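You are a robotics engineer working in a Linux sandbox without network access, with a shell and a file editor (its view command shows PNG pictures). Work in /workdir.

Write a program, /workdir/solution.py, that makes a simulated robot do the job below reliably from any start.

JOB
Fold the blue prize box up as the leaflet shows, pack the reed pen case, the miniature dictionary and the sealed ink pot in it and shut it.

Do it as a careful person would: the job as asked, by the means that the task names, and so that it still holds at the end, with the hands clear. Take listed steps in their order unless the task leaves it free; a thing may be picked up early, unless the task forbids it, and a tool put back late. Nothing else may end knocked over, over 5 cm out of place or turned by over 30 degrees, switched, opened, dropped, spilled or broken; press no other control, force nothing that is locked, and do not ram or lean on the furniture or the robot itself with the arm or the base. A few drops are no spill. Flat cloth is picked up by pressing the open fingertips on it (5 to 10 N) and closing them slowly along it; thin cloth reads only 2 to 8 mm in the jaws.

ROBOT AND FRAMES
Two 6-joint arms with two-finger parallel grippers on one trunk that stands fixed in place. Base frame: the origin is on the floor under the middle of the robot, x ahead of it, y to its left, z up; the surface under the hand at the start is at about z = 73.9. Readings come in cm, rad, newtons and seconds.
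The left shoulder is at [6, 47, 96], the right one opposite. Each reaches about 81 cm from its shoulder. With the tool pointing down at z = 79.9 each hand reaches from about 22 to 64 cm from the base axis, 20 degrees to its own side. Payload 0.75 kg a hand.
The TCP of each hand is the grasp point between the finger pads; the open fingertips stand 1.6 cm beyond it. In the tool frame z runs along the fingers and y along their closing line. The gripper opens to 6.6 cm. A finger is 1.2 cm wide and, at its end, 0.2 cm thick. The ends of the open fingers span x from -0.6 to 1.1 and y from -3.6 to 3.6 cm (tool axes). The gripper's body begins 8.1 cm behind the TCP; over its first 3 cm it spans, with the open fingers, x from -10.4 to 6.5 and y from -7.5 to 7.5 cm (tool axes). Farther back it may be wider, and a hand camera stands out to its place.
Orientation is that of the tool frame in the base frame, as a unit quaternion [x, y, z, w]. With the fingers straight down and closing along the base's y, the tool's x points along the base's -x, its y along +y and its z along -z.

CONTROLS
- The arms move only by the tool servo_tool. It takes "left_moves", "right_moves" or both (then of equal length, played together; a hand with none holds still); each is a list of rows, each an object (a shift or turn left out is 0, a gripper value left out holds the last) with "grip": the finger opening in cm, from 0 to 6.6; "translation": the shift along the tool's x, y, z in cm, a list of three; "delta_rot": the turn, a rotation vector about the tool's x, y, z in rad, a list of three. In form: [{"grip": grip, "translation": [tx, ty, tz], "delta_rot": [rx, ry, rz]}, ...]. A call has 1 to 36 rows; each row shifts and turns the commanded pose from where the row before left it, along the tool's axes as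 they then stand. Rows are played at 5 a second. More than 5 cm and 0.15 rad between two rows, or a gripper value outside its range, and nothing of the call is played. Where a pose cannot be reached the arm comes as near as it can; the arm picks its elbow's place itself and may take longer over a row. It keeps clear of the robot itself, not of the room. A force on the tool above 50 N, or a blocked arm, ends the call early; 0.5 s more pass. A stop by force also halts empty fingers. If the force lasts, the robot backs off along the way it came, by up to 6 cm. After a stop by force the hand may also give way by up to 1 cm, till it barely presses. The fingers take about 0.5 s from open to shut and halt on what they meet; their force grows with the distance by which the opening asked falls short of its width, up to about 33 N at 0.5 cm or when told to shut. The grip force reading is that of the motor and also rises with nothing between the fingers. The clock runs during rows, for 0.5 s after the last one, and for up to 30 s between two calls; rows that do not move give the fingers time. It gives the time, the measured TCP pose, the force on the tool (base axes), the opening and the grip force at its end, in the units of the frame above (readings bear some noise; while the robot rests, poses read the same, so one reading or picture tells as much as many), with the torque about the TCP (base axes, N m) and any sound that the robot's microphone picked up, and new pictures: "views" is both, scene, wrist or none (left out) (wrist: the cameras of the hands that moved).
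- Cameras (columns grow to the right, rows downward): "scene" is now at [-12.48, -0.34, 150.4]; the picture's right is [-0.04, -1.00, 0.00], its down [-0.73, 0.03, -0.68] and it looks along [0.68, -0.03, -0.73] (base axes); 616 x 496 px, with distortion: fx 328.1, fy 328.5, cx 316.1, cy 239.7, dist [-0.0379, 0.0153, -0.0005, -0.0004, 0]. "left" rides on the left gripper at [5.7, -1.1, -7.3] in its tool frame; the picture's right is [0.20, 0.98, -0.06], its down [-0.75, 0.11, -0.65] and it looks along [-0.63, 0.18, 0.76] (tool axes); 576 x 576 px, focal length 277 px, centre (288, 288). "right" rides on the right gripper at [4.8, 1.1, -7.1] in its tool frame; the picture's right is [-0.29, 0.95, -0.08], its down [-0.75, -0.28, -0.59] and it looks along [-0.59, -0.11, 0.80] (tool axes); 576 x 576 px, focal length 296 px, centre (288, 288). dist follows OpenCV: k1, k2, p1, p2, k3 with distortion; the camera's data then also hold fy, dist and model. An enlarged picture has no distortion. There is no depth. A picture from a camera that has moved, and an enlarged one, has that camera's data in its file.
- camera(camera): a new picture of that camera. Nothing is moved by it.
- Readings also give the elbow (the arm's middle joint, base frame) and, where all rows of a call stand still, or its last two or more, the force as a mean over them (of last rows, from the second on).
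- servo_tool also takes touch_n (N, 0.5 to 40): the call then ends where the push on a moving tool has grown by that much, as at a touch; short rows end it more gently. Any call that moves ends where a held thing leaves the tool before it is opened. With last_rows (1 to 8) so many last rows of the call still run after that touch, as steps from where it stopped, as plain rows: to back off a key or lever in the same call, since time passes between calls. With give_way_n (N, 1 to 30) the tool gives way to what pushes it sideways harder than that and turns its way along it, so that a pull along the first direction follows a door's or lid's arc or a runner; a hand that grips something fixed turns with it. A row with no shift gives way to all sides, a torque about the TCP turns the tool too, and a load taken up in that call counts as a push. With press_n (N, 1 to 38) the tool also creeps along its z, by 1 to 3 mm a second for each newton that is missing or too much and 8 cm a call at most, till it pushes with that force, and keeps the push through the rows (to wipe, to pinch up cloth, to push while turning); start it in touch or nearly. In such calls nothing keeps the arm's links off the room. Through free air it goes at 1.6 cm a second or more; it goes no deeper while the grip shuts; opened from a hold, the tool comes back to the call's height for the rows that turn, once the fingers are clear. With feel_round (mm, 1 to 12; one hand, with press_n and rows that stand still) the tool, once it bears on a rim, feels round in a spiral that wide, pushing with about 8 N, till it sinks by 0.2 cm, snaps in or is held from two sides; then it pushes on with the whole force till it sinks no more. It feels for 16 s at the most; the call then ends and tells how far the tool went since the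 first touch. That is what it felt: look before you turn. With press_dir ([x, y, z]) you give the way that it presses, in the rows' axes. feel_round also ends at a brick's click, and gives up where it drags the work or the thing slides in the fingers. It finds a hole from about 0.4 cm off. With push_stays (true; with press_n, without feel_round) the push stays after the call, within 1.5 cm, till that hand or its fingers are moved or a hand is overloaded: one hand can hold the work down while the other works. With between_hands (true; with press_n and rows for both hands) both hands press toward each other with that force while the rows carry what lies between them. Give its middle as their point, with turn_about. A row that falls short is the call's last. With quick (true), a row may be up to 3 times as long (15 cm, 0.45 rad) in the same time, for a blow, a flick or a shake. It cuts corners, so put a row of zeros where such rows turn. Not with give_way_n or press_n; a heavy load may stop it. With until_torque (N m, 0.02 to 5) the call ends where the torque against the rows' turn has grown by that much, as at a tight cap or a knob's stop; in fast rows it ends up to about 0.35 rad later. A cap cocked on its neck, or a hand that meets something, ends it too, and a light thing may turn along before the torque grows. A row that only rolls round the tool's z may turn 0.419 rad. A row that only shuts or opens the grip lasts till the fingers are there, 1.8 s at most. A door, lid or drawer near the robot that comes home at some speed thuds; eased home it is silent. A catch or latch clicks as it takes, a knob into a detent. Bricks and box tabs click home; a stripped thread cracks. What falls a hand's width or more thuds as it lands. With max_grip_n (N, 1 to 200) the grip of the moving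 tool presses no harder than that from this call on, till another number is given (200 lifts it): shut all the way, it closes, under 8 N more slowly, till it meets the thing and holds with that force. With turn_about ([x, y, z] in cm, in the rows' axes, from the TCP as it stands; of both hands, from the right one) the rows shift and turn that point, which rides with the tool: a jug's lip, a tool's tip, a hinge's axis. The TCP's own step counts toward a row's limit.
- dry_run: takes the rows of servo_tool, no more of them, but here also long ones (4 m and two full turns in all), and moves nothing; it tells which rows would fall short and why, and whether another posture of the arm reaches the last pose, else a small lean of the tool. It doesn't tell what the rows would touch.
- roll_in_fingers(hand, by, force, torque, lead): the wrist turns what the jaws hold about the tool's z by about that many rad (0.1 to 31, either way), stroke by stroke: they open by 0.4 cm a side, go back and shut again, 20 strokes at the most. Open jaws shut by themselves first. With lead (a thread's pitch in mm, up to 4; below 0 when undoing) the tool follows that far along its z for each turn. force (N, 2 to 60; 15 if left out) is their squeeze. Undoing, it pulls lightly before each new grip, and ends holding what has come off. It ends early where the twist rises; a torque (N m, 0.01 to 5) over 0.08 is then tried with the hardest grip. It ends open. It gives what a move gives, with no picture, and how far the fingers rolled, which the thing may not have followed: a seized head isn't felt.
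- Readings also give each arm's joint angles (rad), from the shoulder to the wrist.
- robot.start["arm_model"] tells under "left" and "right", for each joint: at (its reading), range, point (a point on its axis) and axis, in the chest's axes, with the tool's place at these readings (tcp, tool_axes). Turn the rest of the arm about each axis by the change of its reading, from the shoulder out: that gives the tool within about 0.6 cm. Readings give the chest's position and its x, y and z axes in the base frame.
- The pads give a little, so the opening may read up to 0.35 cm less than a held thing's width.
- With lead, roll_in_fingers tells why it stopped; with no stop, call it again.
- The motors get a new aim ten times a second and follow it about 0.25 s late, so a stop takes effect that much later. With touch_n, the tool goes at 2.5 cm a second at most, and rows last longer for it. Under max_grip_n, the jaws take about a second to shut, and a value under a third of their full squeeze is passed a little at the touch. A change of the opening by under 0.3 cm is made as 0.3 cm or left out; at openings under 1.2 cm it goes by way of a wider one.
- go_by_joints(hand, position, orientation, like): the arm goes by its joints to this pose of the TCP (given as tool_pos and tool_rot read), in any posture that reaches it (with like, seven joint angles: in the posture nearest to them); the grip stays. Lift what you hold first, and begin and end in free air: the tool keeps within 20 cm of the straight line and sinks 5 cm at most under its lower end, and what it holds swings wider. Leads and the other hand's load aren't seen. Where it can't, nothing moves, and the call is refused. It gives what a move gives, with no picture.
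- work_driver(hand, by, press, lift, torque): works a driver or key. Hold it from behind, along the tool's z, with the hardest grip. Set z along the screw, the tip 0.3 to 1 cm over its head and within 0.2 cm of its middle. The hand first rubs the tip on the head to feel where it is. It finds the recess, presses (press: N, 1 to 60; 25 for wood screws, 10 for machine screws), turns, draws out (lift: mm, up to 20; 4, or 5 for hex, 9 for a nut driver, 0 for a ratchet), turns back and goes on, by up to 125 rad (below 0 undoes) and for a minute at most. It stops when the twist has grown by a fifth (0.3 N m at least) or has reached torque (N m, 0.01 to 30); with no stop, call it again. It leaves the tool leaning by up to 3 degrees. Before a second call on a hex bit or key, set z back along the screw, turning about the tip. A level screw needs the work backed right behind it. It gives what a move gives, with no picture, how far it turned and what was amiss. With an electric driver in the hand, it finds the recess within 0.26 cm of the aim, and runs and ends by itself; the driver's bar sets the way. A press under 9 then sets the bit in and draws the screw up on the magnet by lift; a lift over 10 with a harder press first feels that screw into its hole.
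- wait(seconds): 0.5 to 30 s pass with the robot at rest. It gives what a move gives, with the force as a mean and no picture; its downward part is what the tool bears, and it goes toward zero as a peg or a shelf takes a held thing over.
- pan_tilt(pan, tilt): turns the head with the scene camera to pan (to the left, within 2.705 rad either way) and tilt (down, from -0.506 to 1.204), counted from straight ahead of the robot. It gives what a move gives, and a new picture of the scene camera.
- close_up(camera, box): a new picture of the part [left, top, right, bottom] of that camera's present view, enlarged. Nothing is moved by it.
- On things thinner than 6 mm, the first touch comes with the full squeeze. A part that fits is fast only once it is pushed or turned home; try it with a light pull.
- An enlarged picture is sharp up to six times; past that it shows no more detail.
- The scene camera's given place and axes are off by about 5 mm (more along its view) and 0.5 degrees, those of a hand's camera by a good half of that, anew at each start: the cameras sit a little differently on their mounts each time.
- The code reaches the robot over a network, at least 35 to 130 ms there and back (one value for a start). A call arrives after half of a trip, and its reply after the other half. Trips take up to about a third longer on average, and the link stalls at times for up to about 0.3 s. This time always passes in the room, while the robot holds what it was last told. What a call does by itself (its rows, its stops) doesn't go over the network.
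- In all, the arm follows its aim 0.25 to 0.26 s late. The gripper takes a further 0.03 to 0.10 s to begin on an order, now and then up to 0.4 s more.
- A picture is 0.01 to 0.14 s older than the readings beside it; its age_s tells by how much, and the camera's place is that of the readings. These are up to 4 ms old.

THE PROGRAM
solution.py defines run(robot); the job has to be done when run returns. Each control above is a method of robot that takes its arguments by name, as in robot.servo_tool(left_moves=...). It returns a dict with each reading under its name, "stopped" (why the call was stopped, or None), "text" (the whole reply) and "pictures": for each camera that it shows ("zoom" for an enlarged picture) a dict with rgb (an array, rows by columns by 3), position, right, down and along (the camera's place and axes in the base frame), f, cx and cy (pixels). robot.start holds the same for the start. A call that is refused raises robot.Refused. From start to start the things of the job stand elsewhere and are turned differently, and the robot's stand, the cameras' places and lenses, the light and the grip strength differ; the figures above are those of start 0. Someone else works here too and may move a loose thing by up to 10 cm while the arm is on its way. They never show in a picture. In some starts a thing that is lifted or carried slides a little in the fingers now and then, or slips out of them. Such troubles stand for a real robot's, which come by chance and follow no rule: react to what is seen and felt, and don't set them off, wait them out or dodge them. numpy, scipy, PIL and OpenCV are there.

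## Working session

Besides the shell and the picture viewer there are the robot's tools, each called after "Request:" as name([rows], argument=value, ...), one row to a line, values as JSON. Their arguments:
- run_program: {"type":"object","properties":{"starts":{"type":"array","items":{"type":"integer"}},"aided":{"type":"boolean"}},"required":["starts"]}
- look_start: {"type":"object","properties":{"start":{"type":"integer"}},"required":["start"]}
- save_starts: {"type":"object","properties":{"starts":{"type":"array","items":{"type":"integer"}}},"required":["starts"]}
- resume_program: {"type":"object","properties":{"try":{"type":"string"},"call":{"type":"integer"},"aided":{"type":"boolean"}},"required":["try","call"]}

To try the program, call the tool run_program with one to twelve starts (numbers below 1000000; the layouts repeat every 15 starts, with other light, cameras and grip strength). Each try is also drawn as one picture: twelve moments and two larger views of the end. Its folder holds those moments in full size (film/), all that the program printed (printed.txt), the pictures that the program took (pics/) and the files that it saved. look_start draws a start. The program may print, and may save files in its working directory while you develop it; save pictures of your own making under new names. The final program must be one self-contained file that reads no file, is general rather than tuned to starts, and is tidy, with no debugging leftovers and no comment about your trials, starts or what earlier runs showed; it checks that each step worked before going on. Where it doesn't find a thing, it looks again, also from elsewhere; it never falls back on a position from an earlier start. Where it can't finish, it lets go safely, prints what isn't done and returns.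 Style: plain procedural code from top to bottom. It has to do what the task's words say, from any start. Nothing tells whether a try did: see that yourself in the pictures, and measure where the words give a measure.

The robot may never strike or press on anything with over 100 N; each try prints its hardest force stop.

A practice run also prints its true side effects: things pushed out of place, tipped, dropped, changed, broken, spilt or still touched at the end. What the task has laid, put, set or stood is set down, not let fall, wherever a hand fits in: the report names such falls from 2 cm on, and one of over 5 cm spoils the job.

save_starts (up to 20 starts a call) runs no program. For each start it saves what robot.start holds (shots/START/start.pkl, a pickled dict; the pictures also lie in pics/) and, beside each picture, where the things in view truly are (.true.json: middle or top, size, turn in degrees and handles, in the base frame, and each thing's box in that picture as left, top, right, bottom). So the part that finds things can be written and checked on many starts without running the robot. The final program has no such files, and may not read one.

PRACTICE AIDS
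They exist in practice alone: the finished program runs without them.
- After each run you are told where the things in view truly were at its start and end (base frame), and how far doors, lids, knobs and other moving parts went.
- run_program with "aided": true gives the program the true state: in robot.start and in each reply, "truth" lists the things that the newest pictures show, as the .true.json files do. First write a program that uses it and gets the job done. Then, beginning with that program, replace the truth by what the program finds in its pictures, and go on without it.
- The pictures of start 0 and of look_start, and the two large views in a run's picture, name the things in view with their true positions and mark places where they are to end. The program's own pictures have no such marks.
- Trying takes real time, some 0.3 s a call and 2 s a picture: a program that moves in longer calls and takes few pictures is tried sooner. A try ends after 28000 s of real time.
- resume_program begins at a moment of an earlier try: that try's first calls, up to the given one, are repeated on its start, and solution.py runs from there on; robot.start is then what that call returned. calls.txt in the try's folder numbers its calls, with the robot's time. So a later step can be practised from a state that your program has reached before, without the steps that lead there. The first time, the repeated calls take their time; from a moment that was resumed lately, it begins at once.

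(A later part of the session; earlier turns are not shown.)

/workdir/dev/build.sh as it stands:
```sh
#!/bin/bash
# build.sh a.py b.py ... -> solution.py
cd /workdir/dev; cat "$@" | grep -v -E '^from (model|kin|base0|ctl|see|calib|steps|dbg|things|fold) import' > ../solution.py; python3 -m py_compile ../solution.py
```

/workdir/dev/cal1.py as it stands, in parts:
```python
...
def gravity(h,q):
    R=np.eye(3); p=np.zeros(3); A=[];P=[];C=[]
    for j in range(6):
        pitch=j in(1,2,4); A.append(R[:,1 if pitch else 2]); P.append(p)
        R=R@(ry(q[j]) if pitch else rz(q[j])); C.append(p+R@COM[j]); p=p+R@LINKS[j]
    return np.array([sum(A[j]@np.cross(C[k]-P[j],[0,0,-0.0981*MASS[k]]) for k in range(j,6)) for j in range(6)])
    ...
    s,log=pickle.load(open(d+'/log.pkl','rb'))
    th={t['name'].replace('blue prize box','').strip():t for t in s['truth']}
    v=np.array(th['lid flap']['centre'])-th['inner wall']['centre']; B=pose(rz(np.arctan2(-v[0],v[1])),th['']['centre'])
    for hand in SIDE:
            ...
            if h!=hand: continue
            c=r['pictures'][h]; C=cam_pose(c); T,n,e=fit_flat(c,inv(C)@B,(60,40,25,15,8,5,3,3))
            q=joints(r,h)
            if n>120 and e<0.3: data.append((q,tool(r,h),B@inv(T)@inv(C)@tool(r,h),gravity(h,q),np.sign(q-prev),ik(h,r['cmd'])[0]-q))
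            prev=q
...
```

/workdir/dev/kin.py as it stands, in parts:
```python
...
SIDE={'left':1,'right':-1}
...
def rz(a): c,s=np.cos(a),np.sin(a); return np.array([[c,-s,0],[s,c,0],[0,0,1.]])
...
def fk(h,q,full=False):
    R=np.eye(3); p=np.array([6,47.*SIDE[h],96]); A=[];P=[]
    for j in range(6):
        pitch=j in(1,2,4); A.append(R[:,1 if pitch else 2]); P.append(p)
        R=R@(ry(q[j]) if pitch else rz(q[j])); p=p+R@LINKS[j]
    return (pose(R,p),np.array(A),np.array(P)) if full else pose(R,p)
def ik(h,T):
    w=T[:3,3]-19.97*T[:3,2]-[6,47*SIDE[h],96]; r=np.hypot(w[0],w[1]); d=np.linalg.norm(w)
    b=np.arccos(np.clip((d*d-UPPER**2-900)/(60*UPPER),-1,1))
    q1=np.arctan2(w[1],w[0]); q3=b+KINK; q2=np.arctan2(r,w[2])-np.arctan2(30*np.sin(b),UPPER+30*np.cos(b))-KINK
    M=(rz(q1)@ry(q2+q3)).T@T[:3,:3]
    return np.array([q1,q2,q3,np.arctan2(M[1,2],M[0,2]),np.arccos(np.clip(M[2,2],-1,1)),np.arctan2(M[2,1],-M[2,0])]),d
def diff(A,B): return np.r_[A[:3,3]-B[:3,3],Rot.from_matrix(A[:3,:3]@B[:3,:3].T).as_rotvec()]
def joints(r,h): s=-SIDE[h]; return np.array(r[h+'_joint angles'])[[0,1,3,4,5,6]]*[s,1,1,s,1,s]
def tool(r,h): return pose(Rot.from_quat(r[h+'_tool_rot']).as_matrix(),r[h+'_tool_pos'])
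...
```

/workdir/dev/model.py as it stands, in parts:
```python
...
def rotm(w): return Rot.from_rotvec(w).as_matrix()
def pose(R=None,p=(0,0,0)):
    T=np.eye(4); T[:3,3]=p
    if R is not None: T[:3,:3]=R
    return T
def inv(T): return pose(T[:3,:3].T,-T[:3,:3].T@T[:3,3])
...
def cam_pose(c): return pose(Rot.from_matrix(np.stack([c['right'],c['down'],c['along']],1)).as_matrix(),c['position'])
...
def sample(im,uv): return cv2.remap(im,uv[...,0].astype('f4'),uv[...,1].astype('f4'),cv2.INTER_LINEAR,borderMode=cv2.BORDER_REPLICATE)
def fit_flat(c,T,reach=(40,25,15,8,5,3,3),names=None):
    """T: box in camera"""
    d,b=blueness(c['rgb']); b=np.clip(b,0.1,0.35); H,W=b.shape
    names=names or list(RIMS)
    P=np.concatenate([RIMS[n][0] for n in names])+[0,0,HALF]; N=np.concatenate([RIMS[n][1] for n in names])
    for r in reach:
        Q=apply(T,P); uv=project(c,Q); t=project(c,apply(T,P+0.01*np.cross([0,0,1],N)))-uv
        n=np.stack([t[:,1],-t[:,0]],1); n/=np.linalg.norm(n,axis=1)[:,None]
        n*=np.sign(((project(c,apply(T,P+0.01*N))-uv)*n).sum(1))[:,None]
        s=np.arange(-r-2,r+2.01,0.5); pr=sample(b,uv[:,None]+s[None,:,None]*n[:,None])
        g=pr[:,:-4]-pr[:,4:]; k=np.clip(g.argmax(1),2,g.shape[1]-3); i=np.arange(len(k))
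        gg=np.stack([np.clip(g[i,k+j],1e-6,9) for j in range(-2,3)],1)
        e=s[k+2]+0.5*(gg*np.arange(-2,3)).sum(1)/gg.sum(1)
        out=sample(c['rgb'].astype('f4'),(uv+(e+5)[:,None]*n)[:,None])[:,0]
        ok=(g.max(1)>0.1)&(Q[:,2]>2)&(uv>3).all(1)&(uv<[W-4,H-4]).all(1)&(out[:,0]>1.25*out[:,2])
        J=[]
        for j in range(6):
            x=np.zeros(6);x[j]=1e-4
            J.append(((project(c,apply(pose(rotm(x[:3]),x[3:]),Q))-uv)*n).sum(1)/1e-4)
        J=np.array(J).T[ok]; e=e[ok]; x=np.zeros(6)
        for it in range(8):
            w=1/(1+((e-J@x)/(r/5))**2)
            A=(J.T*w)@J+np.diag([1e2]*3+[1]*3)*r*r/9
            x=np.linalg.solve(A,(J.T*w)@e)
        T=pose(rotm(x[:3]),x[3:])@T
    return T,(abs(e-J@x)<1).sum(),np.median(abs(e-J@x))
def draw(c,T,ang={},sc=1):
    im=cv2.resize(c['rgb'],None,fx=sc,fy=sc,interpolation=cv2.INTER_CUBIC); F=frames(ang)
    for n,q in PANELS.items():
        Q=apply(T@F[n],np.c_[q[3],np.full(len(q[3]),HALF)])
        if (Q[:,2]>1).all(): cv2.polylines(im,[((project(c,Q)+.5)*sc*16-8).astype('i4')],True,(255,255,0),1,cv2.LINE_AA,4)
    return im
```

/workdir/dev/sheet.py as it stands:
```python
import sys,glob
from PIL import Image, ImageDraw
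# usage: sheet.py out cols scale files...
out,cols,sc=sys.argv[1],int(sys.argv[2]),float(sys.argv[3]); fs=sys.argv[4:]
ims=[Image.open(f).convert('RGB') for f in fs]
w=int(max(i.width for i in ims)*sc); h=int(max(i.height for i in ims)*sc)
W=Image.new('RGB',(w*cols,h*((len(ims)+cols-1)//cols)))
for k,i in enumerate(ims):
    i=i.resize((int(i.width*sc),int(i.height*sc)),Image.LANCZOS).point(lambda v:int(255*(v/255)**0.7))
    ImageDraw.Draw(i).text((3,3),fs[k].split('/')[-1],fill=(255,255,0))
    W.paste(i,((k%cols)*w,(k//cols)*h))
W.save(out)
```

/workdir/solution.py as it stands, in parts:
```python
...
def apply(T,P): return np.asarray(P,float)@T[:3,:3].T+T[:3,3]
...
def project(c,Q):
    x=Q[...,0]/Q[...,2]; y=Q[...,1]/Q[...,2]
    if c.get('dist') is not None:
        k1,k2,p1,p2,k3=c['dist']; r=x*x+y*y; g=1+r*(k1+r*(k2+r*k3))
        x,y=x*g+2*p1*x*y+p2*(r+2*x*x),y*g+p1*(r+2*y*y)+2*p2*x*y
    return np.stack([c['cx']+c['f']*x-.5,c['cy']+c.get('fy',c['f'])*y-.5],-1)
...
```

```bash
cd /workdir/dev; cat > t.py <<'EOF'
from cal1 import *
from PIL import Image
s,log=pickle.load(open('../runs/004_start8/log.pkl','rb'))
th={t['name'].replace('blue prize box','').strip():t for t in s['truth']}
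v=np.array(th['lid flap']['centre'])-th['inner wall']['centre']; B=pose(rz(np.arctan2(-v[0],v[1])),th['']['centre'])
for k,i in enumerate([0,1,2,3,30,31,32,33]):
    h,r=log[i]; c=r['pictures'][h]; C=cam_pose(c); T,n,e=fit_flat(c,inv(C)@B,(60,40,25,15,8,5,3,3)); print(n,e)
    Image.fromarray(draw(c,T)).save(f'../view/u{k}.png')
EOF
python3 t.py; python3 sheet.py ../view/a.png 4 0.7 ../view/u?.png
```

```text
127 0.18547245038426025
150 0.10653579473689727
176 0.09066944457680952
154 0.15052395015860218
51 0.05579437772163172
82 0.09808209996473838
106 0.3794915172028389
59 0.06823537308197258
```

View /workdir/view/a.png

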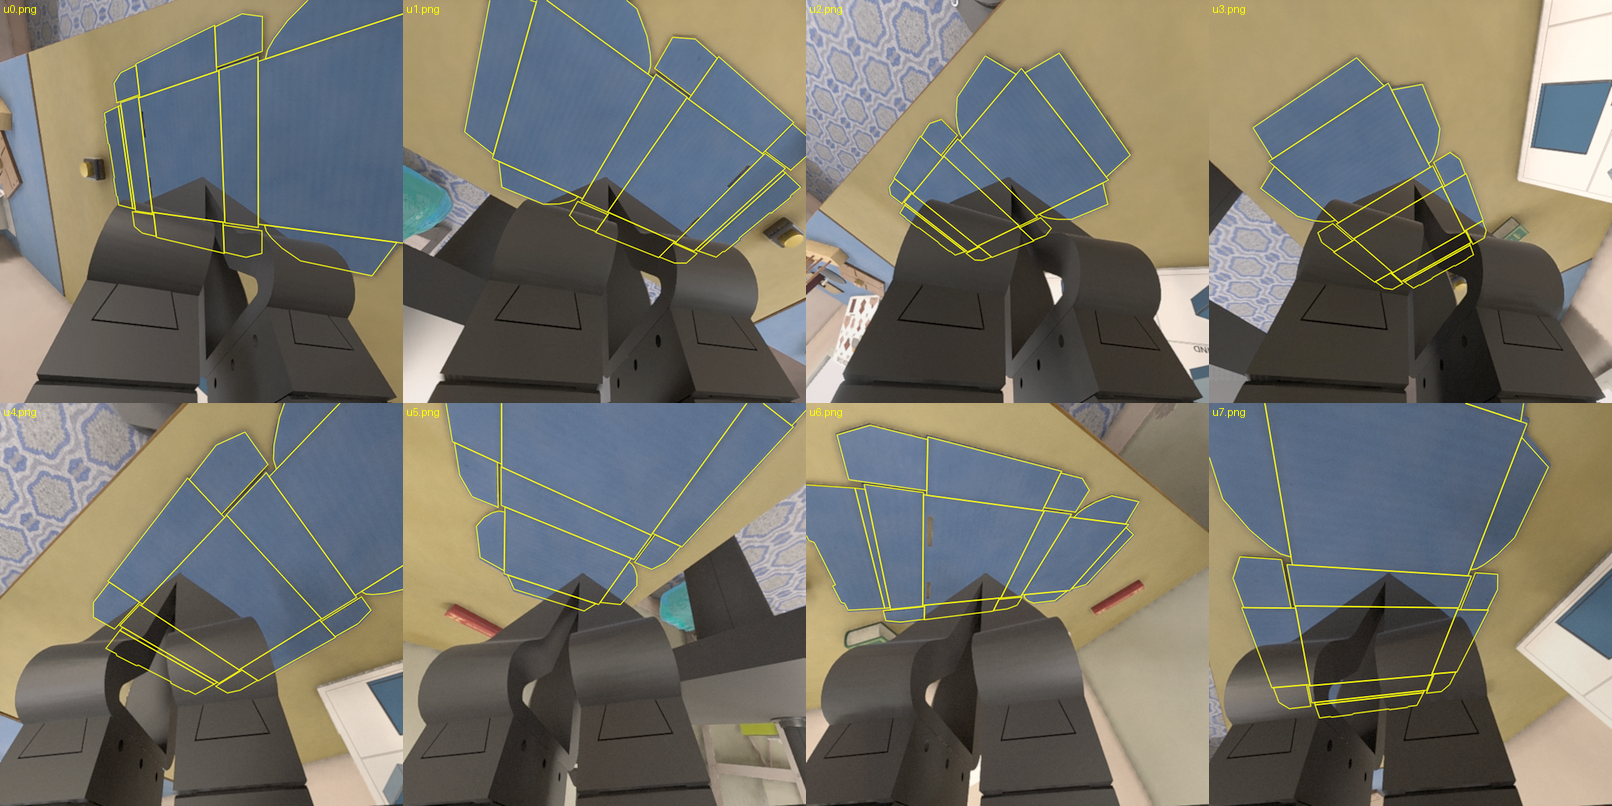

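```bash
cd /workdir/dev; sed -i 's/return T,(abs(e-J@x)<1).sum(),np.median(abs(e-J@x))/return T,(abs(e-J@x)<1).sum(),np.median(abs(e-J@x)),(J.T*w)@J/' model.py
sed -i 's/T,n,e=fit_flat/T,n,e,A=fit_flat/; s/if n>120 and e<0.3: data.append((q,/if n>50 and e<0.3: data.append((np.linalg.cholesky(np.linalg.inv(np.linalg.inv(A+1e-3*np.eye(6))*1.0+np.diag([.001]*3+[.03]*3)**2)).T,inv(tool(r,h))@C,q,/; /^  for q,T,Tt/d' cal1.py
python3 cal1.py ../runs/004_start8 ../runs/004_start11
cat > cal2.py <<'EOF'
from cal1 import *
out=pickle.load(open('cal.pkl','rb'))
def se3(x): return pose(rotm(x[3:]),x[:3])
def model(x,h,q,T,g,s):
    dq=x[:6]+x[6:12]*g+x[12:18]*np.tanh(g/0.05)+x[18:24]*s+x[36:42]*np.sin(q)+x[42:48]*np.cos(q)
    O=pose(None,[43,-10,74])
    return O@se3(x[24:30])@inv(O)@fk(h,q+dq)@inv(fk(h,q))@T@se3(x[30:36])
for (d,h),data in out.items():
  for name,use in [('off',[0,4,5]),('+sag',[0,1,4,5]),('+play',[0,1,2,4,5]),('+dir',[0,1,2,3,4,5]),('+ecc',[0,1,2,3,4,5,6,7])]:
    sig=np.array([[.05]*6,[.01]*6,[.01]*6,[.01]*6,[.05]*3+[.001]*3,[.4]*3+[.01]*3,[.01]*6,[.01]*6]); 
    for k in range(8):
        if k not in use: sig[k]=0
    sig=sig.ravel(); idx=sig>0
    def full(z): x=np.zeros(48); x[idx]=z*sig[idx]; return x
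    def res(z): return np.array([diff(Tt,model(full(z),h,q,T,g,s)) for L,M,q,T,Tt,g,s,dq in data])
    def wres(z): return np.array([L@diff(inv(model(full(z),h,q,T,g,s)@M)@Tt@M,np.eye(4))[[3,4,5,0,1,2]] for L,M,q,T,Tt,g,s,dq in data])
    f=least_squares(lambda z:np.r_[wres(z).ravel(),z],np.zeros(idx.sum()),max_nfev=12)
    e=res(f.x); print(d,h,name,e[:,:3].std(0),np.degrees(e[:,3:].std(0)),wres(f.x).std().round(2))
    if name in('+dir',):
        x=full(f.x).reshape(8,6); x[:4]=np.degrees(x[:4]); x[4:6,3:]=np.degrees(x[4:6,3:]); print(x[[0,1,2,3,5]])
EOF
time python3 cal2.py
```

```text
../runs/004_start8 left 17
../runs/004_start8 right 18
../runs/004_start11 left 19
../runs/004_start11 right 20
../runs/004_start8 left off [0.17 0.1  0.11] [0.23 0.53 0.21] 2.01
../runs/004_start8 left +sag [0.17 0.1  0.11] [0.22 0.52 0.19] 1.95
../runs/004_start8 left +play [0.16 0.09 0.11] [0.18 0.46 0.14] 1.74
../runs/004_start8 left +dir [0.16 0.08 0.11] [0.18 0.46 0.14] 1.71
[[-1.82  0.8  -0.57  6.36  1.45  0.39]
 [ 0.   -0.02 -0.06 -0.39  0.28 -0.02]
 [ 0.    0.03 -0.02 -0.11  0.02 -0.59]
 [ 0.02 -0.01  0.03 -0.02  0.04 -0.03]
 [ 0.07 -0.27 -0.6   0.31 -0.31  0.11]]
../runs/004_start8 left +ecc [0.15 0.08 0.11] [0.17 0.45 0.08] 1.55
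../runs/004_start8 right off [0.18 0.17 0.17] [0.38 0.49 0.24] 1.5
../runs/004_start8 right +sag [0.18 0.16 0.16] [0.38 0.45 0.23] 1.38
../runs/004_start8 right +play [0.17 0.16 0.16] [0.38 0.44 0.26] 1.3
../runs/004_start8 right +dir [0.17 0.16 0.16] [0.38 0.45 0.26] 1.25
[[-1.62 -0.1   0.91  2.72  3.06 -0.71]
 [-0.    0.03 -0.52  0.41  0.82 -0.  ]
 [ 0.   -0.    0.04 -0.08 -0.3  -0.13]
 [ 0.03 -0.03  0.02 -0.02  0.03 -0.05]
 [ 0.24  0.11 -0.59 -0.11 -0.29  0.02]]
../runs/004_start8 right +ecc [0.17 0.16 0.16] [0.38 0.45 0.26] 1.19
../runs/004_start11 left off [0.11 0.08 0.15] [0.12 0.38 0.12] 1.57
../runs/004_start11 left +sag [0.11 0.08 0.14] [0.13 0.36 0.12] 1.52
../runs/004_start11 left +play [0.1  0.08 0.14] [0.12 0.35 0.1 ] 1.47
../runs/004_start11 left +dir [0.1  0.08 0.14] [0.12 0.35 0.1 ] 1.44
[[-0.62  0.7  -0.53  3.71  1.81 -3.06]
 [ 0.   -0.04  0.07 -0.18  0.24  0.02]
 [-0.    0.03 -0.02 -0.03  0.05 -0.32]
 [-0.02 -0.02  0.02 -0.04  0.05 -0.05]
 [ 0.11 -0.07 -0.09 -0.26 -0.15 -0.13]]
../runs/004_start11 left +ecc [0.1  0.08 0.14] [0.13 0.35 0.1 ] 1.41
../runs/004_start11 right off [0.08 0.1  0.15] [0.17 0.25 0.22] 1.58
../runs/004_start11 right +sag [0.08 0.09 0.14] [0.16 0.24 0.22] 1.51
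../runs/004_start11 right +play [0.08 0.09 0.14] [0.17 0.23 0.18] 1.46
../runs/004_start11 right +dir [0.09 0.09 0.14] [0.16 0.23 0.18] 1.43
[[ 1.36 -0.66  1.15 -3.19 -1.36 -0.02]
 [ 0.    0.08 -0.39  0.53  0.67 -0.01]
 [ 0.   -0.03  0.05 -0.17  0.   -0.12]
 [ 0.03  0.02 -0.   -0.04  0.01 -0.02]
 [ 0.37  0.26 -0.55  0.04 -0.26 -0.  ]]
../runs/004_start11 right +ecc [0.08 0.08 0.13] [0.17 0.24 0.16] 1.25
real	0m13.711s
user	0m16.384s
sys	0m0.064s
```

```bash
cd /workdir/dev; cat > t.py <<'EOF'
from cal1 import *
for d in ['../runs/004_start8','../runs/004_start11']:
  s,log=pickle.load(open(d+'/log.pkl','rb'))
  for hand in SIDE:
    rows=[];prev=None
    for h,r in log:
        if h!=hand: continue
        T=r['cmd']; qc=ik(h,T)[0]; q=joints(r,h)
        if prev is not None:
            q0=ik(h,prev)[0]; t=0.9
            qb=ik(h,pose(fk(h,q0+(qc-q0)*t)[:3,:3],prev[:3,3]+(T[:3,3]-prev[:3,3])*t))[0]
            rows.append((np.degrees(qc-q),np.degrees(qc-qb),gravity(h,q)))
        prev=T
    E,V,G=map(np.array,zip(*rows))
    print(d,hand)
    for j in range(6):
        ok=abs(V[:,j])>0.3
        A=np.c_[np.ones(len(E)),np.sign(V[:,j]),G[:,j],abs(G[:,j])*np.sign(V[:,j])][ok]
        if j not in(1,2): A=A[:,:2]
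        x=np.linalg.lstsq(A,E[ok,j],rcond=None)[0]; print(j,x,(E[ok,j]-A@x).std().round(2))
    if hand=='right' and '11' in d:
      for j in (0,1,2,4):
        o=np.argsort(V[:,j]); print(V[o,j].round(1)); print(E[o,j].round(1))
        if j==1: print(G[o,j].round(1))
EOF
python3 t.py
```

```text
../runs/004_start8 left
0 [-0.07  0.14] 0.07
1 [ 0.93  0.48 -0.22  0.11] 0.11
2 [ 1.75  0.45 -0.46 -0.01] 0.3
3 [0.03 0.14] 0.22
4 [-0.14  0.23] 0.22
5 [-0.19  0.17] 0.24
../runs/004_start8 right
0 [0.15 0.12] 0.09
1 [-0.53 -0.05 -0.01  0.14] 0.23
2 [ 2.47 -0.74 -0.8   0.33] 0.2
3 [-0.07  0.16] 0.23
4 [-0.12  0.23] 0.26
5 [0.32 0.17] 0.26
../runs/004_start11 left
0 [-0.05  0.18] 0.1
1 [ 0.96  0.47 -0.19  0.09] 0.18
2 [-2.46  1.57  0.76 -0.35] 0.32
3 [0.01 0.15] 0.23
4 [-0.18  0.3 ] 0.28
5 [-0.04  0.22] 0.26
../runs/004_start11 right
0 [0.03 0.26] 0.14
1 [ 0.68  0.55 -0.2   0.08] 0.15
2 [-0.84  0.26  0.35  0.04] 0.26
3 [0.32 0.22] 0.23
4 [-0.29  0.04] 0.23
5 [-0.17  0.31] 0.27
[-2.2 -2.1 -1.6 -1.1 -1.  -1.  -0.8 -0.6 -0.3 -0.3 -0.2 -0.   0.1  0.1  0.2  0.4  0.5  0.7  0.9  1.1  1.1  1.1  1.2  1.2  1.7  2.4  2.5]
[-0.2 -0.1 -0.4 -0.3 -0.1 -0.4 -0.2 -0.1 -0.2 -0.2  0.  -0.1  0.5  0.2  0.3  0.2  0.2  0.2  0.2  0.7  0.4  0.4  0.4  0.1  0.2  0.2  0.3]
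[-3.4 -3.2 -2.4 -2.4 -2.1 -1.7 -1.1 -1.  -0.9 -0.3  0.1  0.2  0.2  0.3  0.8  0.9  0.9  1.1  1.2  1.5  1.5  1.6  2.5  3.   3.1  3.3  3.9]
[-1.2 -0.6 -1.3 -1.7 -1.3 -1.6 -1.7 -1.3 -1.7 -1.4  0.6  0.5  0.6  0.5  0.2  0.4  0.3  0.7  0.4 -0.   0.4  0.5  0.5  0.5  0.7  0.3  0.4]
[4.5 3.2 5.6 5.5 6.  6.2 6.2 5.  7.  5.4 5.9 6.7 7.  6.2 7.7 7.6 8.  6.1 6.6 8.  6.9 5.6 7.7 7.2 8.1 8.  8.2]
[-8.6 -6.2 -5.2 -4.4 -3.8 -3.5 -3.3 -2.5 -2.4 -2.1 -1.9 -1.  -0.9 -0.7 -0.2  0.1  0.4  1.5  1.8  2.2  2.9  3.1  3.6  4.1  4.3  4.8  5.3]
[-0.2 -0.3  0.  -0.3 -0.3  0.9  0.2  0.2 -0.1 -0.1 -0.2  0.  -0.4 -0.2 -0.2 -0.2  0.8  0.5  0.5  0.7  0.6  0.5  1.1  0.4  0.4  0.2  0.5]
[-4.6 -3.4 -3.1 -2.4 -2.3 -2.1 -2.1 -2.  -1.  -0.9 -0.8 -0.5 -0.3 -0.2 -0.1  0.4  0.6  0.9  0.9  1.   1.1  1.7  2.8  3.5  3.5  4.2  4.8]
[-0.1 -0.3 -0.2  0.  -1.  -0.3 -0.4 -0.2 -0.4 -0.1 -0.6 -0.4 -0.4 -0.5 -0.4 -0.1 -0.2  0.1 -0.4 -0.2 -0.6  0.  -0.6 -0.  -0.2 -0.4 -0.2]
```

```bash
cd /workdir/dev
cat > t.py <<'EOF'
from cal1 import *
from PIL import Image
ims=[]
for i in (0,1,2,5):
    s=pickle.load(open(f'../shots/{i}/start.pkl','rb')); row=[]
    for h in SIDE:
        c=s['pictures'][h]; M=inv(cam_pose(c))@tool(s,h)
        for sg in(-1,1):
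            uv=project(c,apply(M,[[-.35,sg*3.3,1.6],[.85,sg*3.3,1.6],[0,sg*3.3,0]])); o=uv.mean(0)-40
            A=np.array([[4,0,-4*o[0]],[0,4,-4*o[1]]]); im=cv2.warpAffine(c['rgb'],A,(320,320),flags=cv2.INTER_CUBIC); im=(255*(im/255)**.5).astype('u1')
            for p in uv: cv2.circle(im,tuple(((p-o)*4).astype(int)),2,(255,0,0),-1)
            row.append(im)
    ims.append(np.hstack(row))
Image.fromarray(np.vstack(ims[:3])).save('../view/a.png')
EOF
python3 t.py
```

```text
(no output)
```

View /workdir/view/a.png

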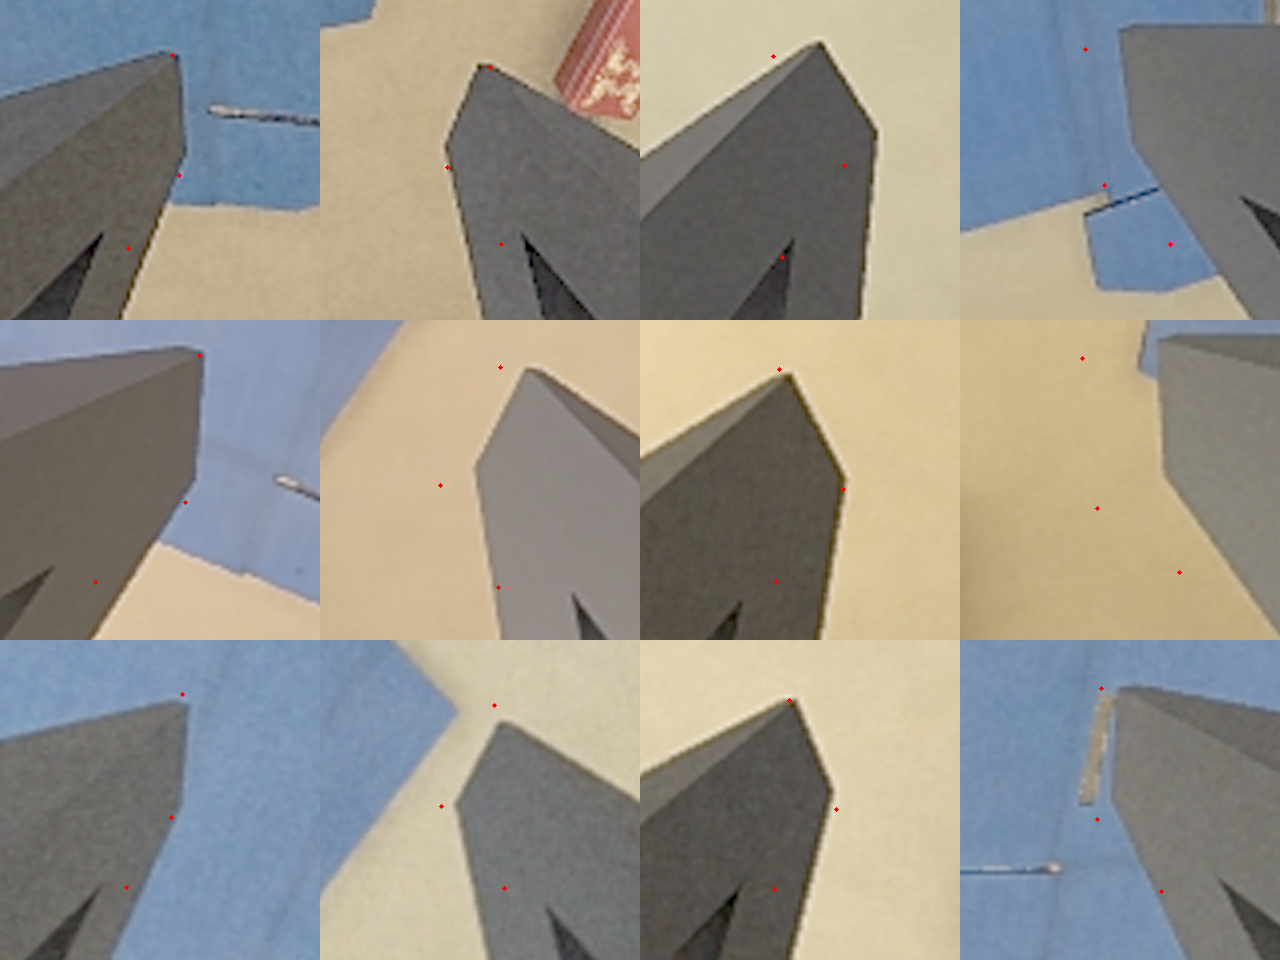

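```bash
cd /workdir/dev; cat > fing.py <<'EOF'
from cal1 import *
def se3(x): return pose(rotm(x[3:]),x[:3])
def rim(g,w):
    xa,xb,yi,zt,t,sa,si,sb,so=g; P=[];D=[]
    for s in(-1,1):
        y=w/2+yi
        for d in np.linspace(0.3,3.8,14):
            P+=[[xa-sa*d,s*(y+si*d),zt-d],[xb+sb*d,s*(y+t+so*d),zt-d]]; D+=[[-sa,s*si,-1],[sb,s*so,-1]]
        for x in np.linspace(xa+.15,xb-.15,8): P.append([x,s*y,zt]); D.append([1,0,0])
    return np.array(P),np.array(D)
def normals(c,M,P,D):
    uv=project(c,apply(M,P)); t=project(c,apply(M,P+.01*D))-uv; n=np.stack([t[:,1],-t[:,0]],1)
    return uv,n/np.linalg.norm(n,axis=1)[:,None]
g=np.array([-.3,.85,0,1.6,.1,.3,.07,.27,.37]); pics=[]
for i in range(15):
    s=pickle.load(open(f'../shots/{i}/start.pkl','rb'))
    for h in SIDE: c=s['pictures'][h]; pics.append((c,inv(cam_pose(c))@tool(s,h),s[h+'_width'],cv2.GaussianBlur(c['rgb'].astype('f4'),(0,0),1)))
X=np.zeros((30,6))
for it,r in enumerate([8,8,5,3,2,2]):
    obs=[]
    for k,(c,M,w,im) in enumerate(pics):
        P,D=rim(g,w)
        if it<3:
            uv,n=normals(c,M,P,D); a=np.arange(-.9,.91,.075); G=np.stack(np.meshgrid(a,a,a[::2]),-1).reshape(-1,1,3)
            U=project(c,apply(M,P)+G); sc=np.minimum(np.linalg.norm(sample(im,U+(r/2)*n)-sample(im,U-(r/2)*n),axis=-1),70).sum(1)
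            X[k]=np.r_[M[:3,:3].T@G[sc.argmax(),0],0,0,0]
        uv,n=normals(c,M@se3(X[k]),P,D); s=np.arange(-r-1,r+1.01,.25); pr=sample(im,uv[:,None]+s[None,:,None]*n[:,None])
        gr=np.linalg.norm(pr[:,8:]-pr[:,:-8],axis=-1); obs.append((uv+s[gr.argmax(1)+4][:,None]*n,n))
    def res(z):
        o=[]
        for k,(c,M,w,im) in enumerate(pics):
            x=z[9+6*k:15+6*k]; e=((project(c,apply(M@se3(x),rim(z[:9],w)[0]))-obs[k][0])*obs[k][1]).sum(1)/(r/4)
            o+=[np.sign(e)*np.sqrt(np.log1p(e*e)),x/[.25,.25,.25,.005,.005,.005]]
        return np.concatenate(o)
    sp=np.zeros((30*78,189)); sp[:,:9]=1
    for k in range(30): sp[78*k:78*k+78,9+6*k:15+6*k]=1
    f=least_squares(res,np.r_[g,X.ravel()],jac_sparsity=sp,x_scale='jac',max_nfev=25); g=f.x[:9]; X=f.x[9:].reshape(30,6)
    print(g.round(3).tolist(),np.median(abs(f.fun))*r/4)
print(X[:,:3].mean(0),X[:,:3].std(0),np.degrees(X[:,3:]).std(0)); print(np.c_[X[:,:3],np.degrees(X[:,3:])][[0,1,16,17,22,23]])
print(np.median(abs(f.fun).reshape(30,78),1))
EOF
time python3 fing.py
```

```text
[0.142, 1.058, -0.18, 1.224, 0.254, 0.354, 0.096, 0.209, 0.432] 0.20199258501901782
[0.176, 1.068, -0.201, 1.184, 0.27, 0.361, 0.099, 0.205, 0.432] 0.20164566687657393
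[0.203, 1.103, -0.218, 1.137, 0.233, 0.356, 0.097, 0.204, 0.434] 0.17613266982783402
[0.16, 1.068, -0.191, 1.208, 0.24, 0.355, 0.097, 0.207, 0.425] 0.17011122712204352
[0.159, 1.068, -0.191, 1.211, 0.236, 0.354, 0.096, 0.208, 0.421] 0.161016448357485
[0.159, 1.068, -0.19, 1.211, 0.236, 0.353, 0.096, 0.208, 0.422] 0.182696032396475
[ 0.    0.05 -0.  ] [0.22 0.18 0.25] [0.2  0.13 0.21]
[[-0.08 -0.06  0.13  0.07  0.14 -0.05]
 [-0.07  0.38  0.12  0.08  0.02 -0.54]
 [ 0.08  0.19  0.35 -0.34 -0.01  0.14]
 [-0.1   0.04  0.35  0.08 -0.09  0.16]
 [-0.06  0.01  0.03  0.21  0.1  -0.28]
 [-0.27 -0.1   0.28  0.12  0.    0.11]]
[0.41 0.23 0.43 0.36 0.18 0.31 0.39 0.35 0.39 0.27 0.07 0.34 0.32 0.21 0.37 0.4  0.42 0.37 0.41 0.45 0.41 0.36 0.27 0.38 0.34 0.36 0.42 0.38 0.38 0.08]
real	0m7.765s
user	0m8.052s
sys	0m0.205s
```

```bash
cd /workdir/dev; sed -i 's/    xa,xb,yi,zt,t,sa,si,sb,so=g; P=\[\];D=\[\]/    xa,xb,yi,zt,t,sa,si,sb,so=g; P=[];D=[]; zt=1.6/; s/f=least_squares(res,np.r_\[g,X.ravel()\],jac_sparsity=sp,x_scale=.jac.,max_nfev=25)/f=least_squares(res,np.r_[g,X.ravel()],jac=lambda z:approx_derivative(res,z,method="2-point",sparsity=sp).toarray(),max_nfev=25)/; 1a from scipy.optimize._numdiff import approx_derivative' fing.py; echo 'print(f.fun.reshape(30,78)[:,:72].mean(0)*r/4)' >> fing.py; time python3 fing.py
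```

```text
[-0.079, 0.879, -0.043, -114.368, 0.263, 0.356, 0.097, 0.205, 0.436] 0.2016061219358774
[-0.068, 0.872, -0.049, -7092.535, 0.269, 0.359, 0.098, 0.204, 0.436] 0.19238313432312354
[-0.068, 0.874, -0.05, 1078065.4, 0.271, 0.358, 0.098, 0.206, 0.427] 0.16391167354728597
[-0.068, 0.879, -0.049, -280297004.009, 0.255, 0.354, 0.096, 0.206, 0.426] 0.17302060964575916
[-0.07, 0.873, -0.049, -11492177164.382, 0.272, 0.354, 0.096, 0.208, 0.42] 0.16139925879282235
[-0.07, 0.877, -0.048, 9157828677.867, 0.259, 0.353, 0.096, 0.207, 0.422] 0.1737931072624625
[ 0.    0.05 -0.01] [0.23 0.17 0.26] [0.19 0.13 0.2 ]
[[-0.12 -0.02  0.14 -0.03  0.09 -0.13]
 [-0.06  0.34  0.1   0.02 -0.05 -0.58]
 [ 0.08  0.26  0.37 -0.32 -0.03  0.17]
 [-0.12 -0.04  0.36  0.07 -0.08  0.14]
 [-0.07  0.09  0.01  0.28  0.08 -0.24]
 [-0.31 -0.19  0.3   0.04  0.06  0.05]]
[0.31 0.1  0.36 0.28 0.15 0.41 0.41 0.32 0.42 0.44 0.38 0.33 0.19 0.17 0.36 0.37 0.34 0.42 0.45 0.37 0.4  0.41 0.37 0.41 0.1  0.35 0.29 0.23 0.11 0.15]
[ 0.01  0.04  0.02  0.06 -0.02 -0.01 -0.01 -0.01 -0.   -0.01 -0.01 -0.01 -0.03 -0.02  0.   -0.07 -0.03  0.07  0.07 -0.01 -0.01  0.04  0.04  0.01 -0.06 -0.01  0.06  0.13  0.05  0.07  0.05  0.06 -0.08
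 -0.   -0.02 -0.03  0.    0.03  0.03  0.04  0.   -0.02 -0.04  0.03  0.02 -0.01  0.   -0.02  0.02  0.01  0.   -0.05  0.04 -0.01 -0.03  0.03  0.02  0.01 -0.03 -0.04  0.09 -0.05  0.1  -0.09 -0.03  0.03
 -0.05 -0.03  0.01 -0.    0.02 -0.  ]
real	0m6.665s
user	0m11.021s
sys	0m0.172s
```

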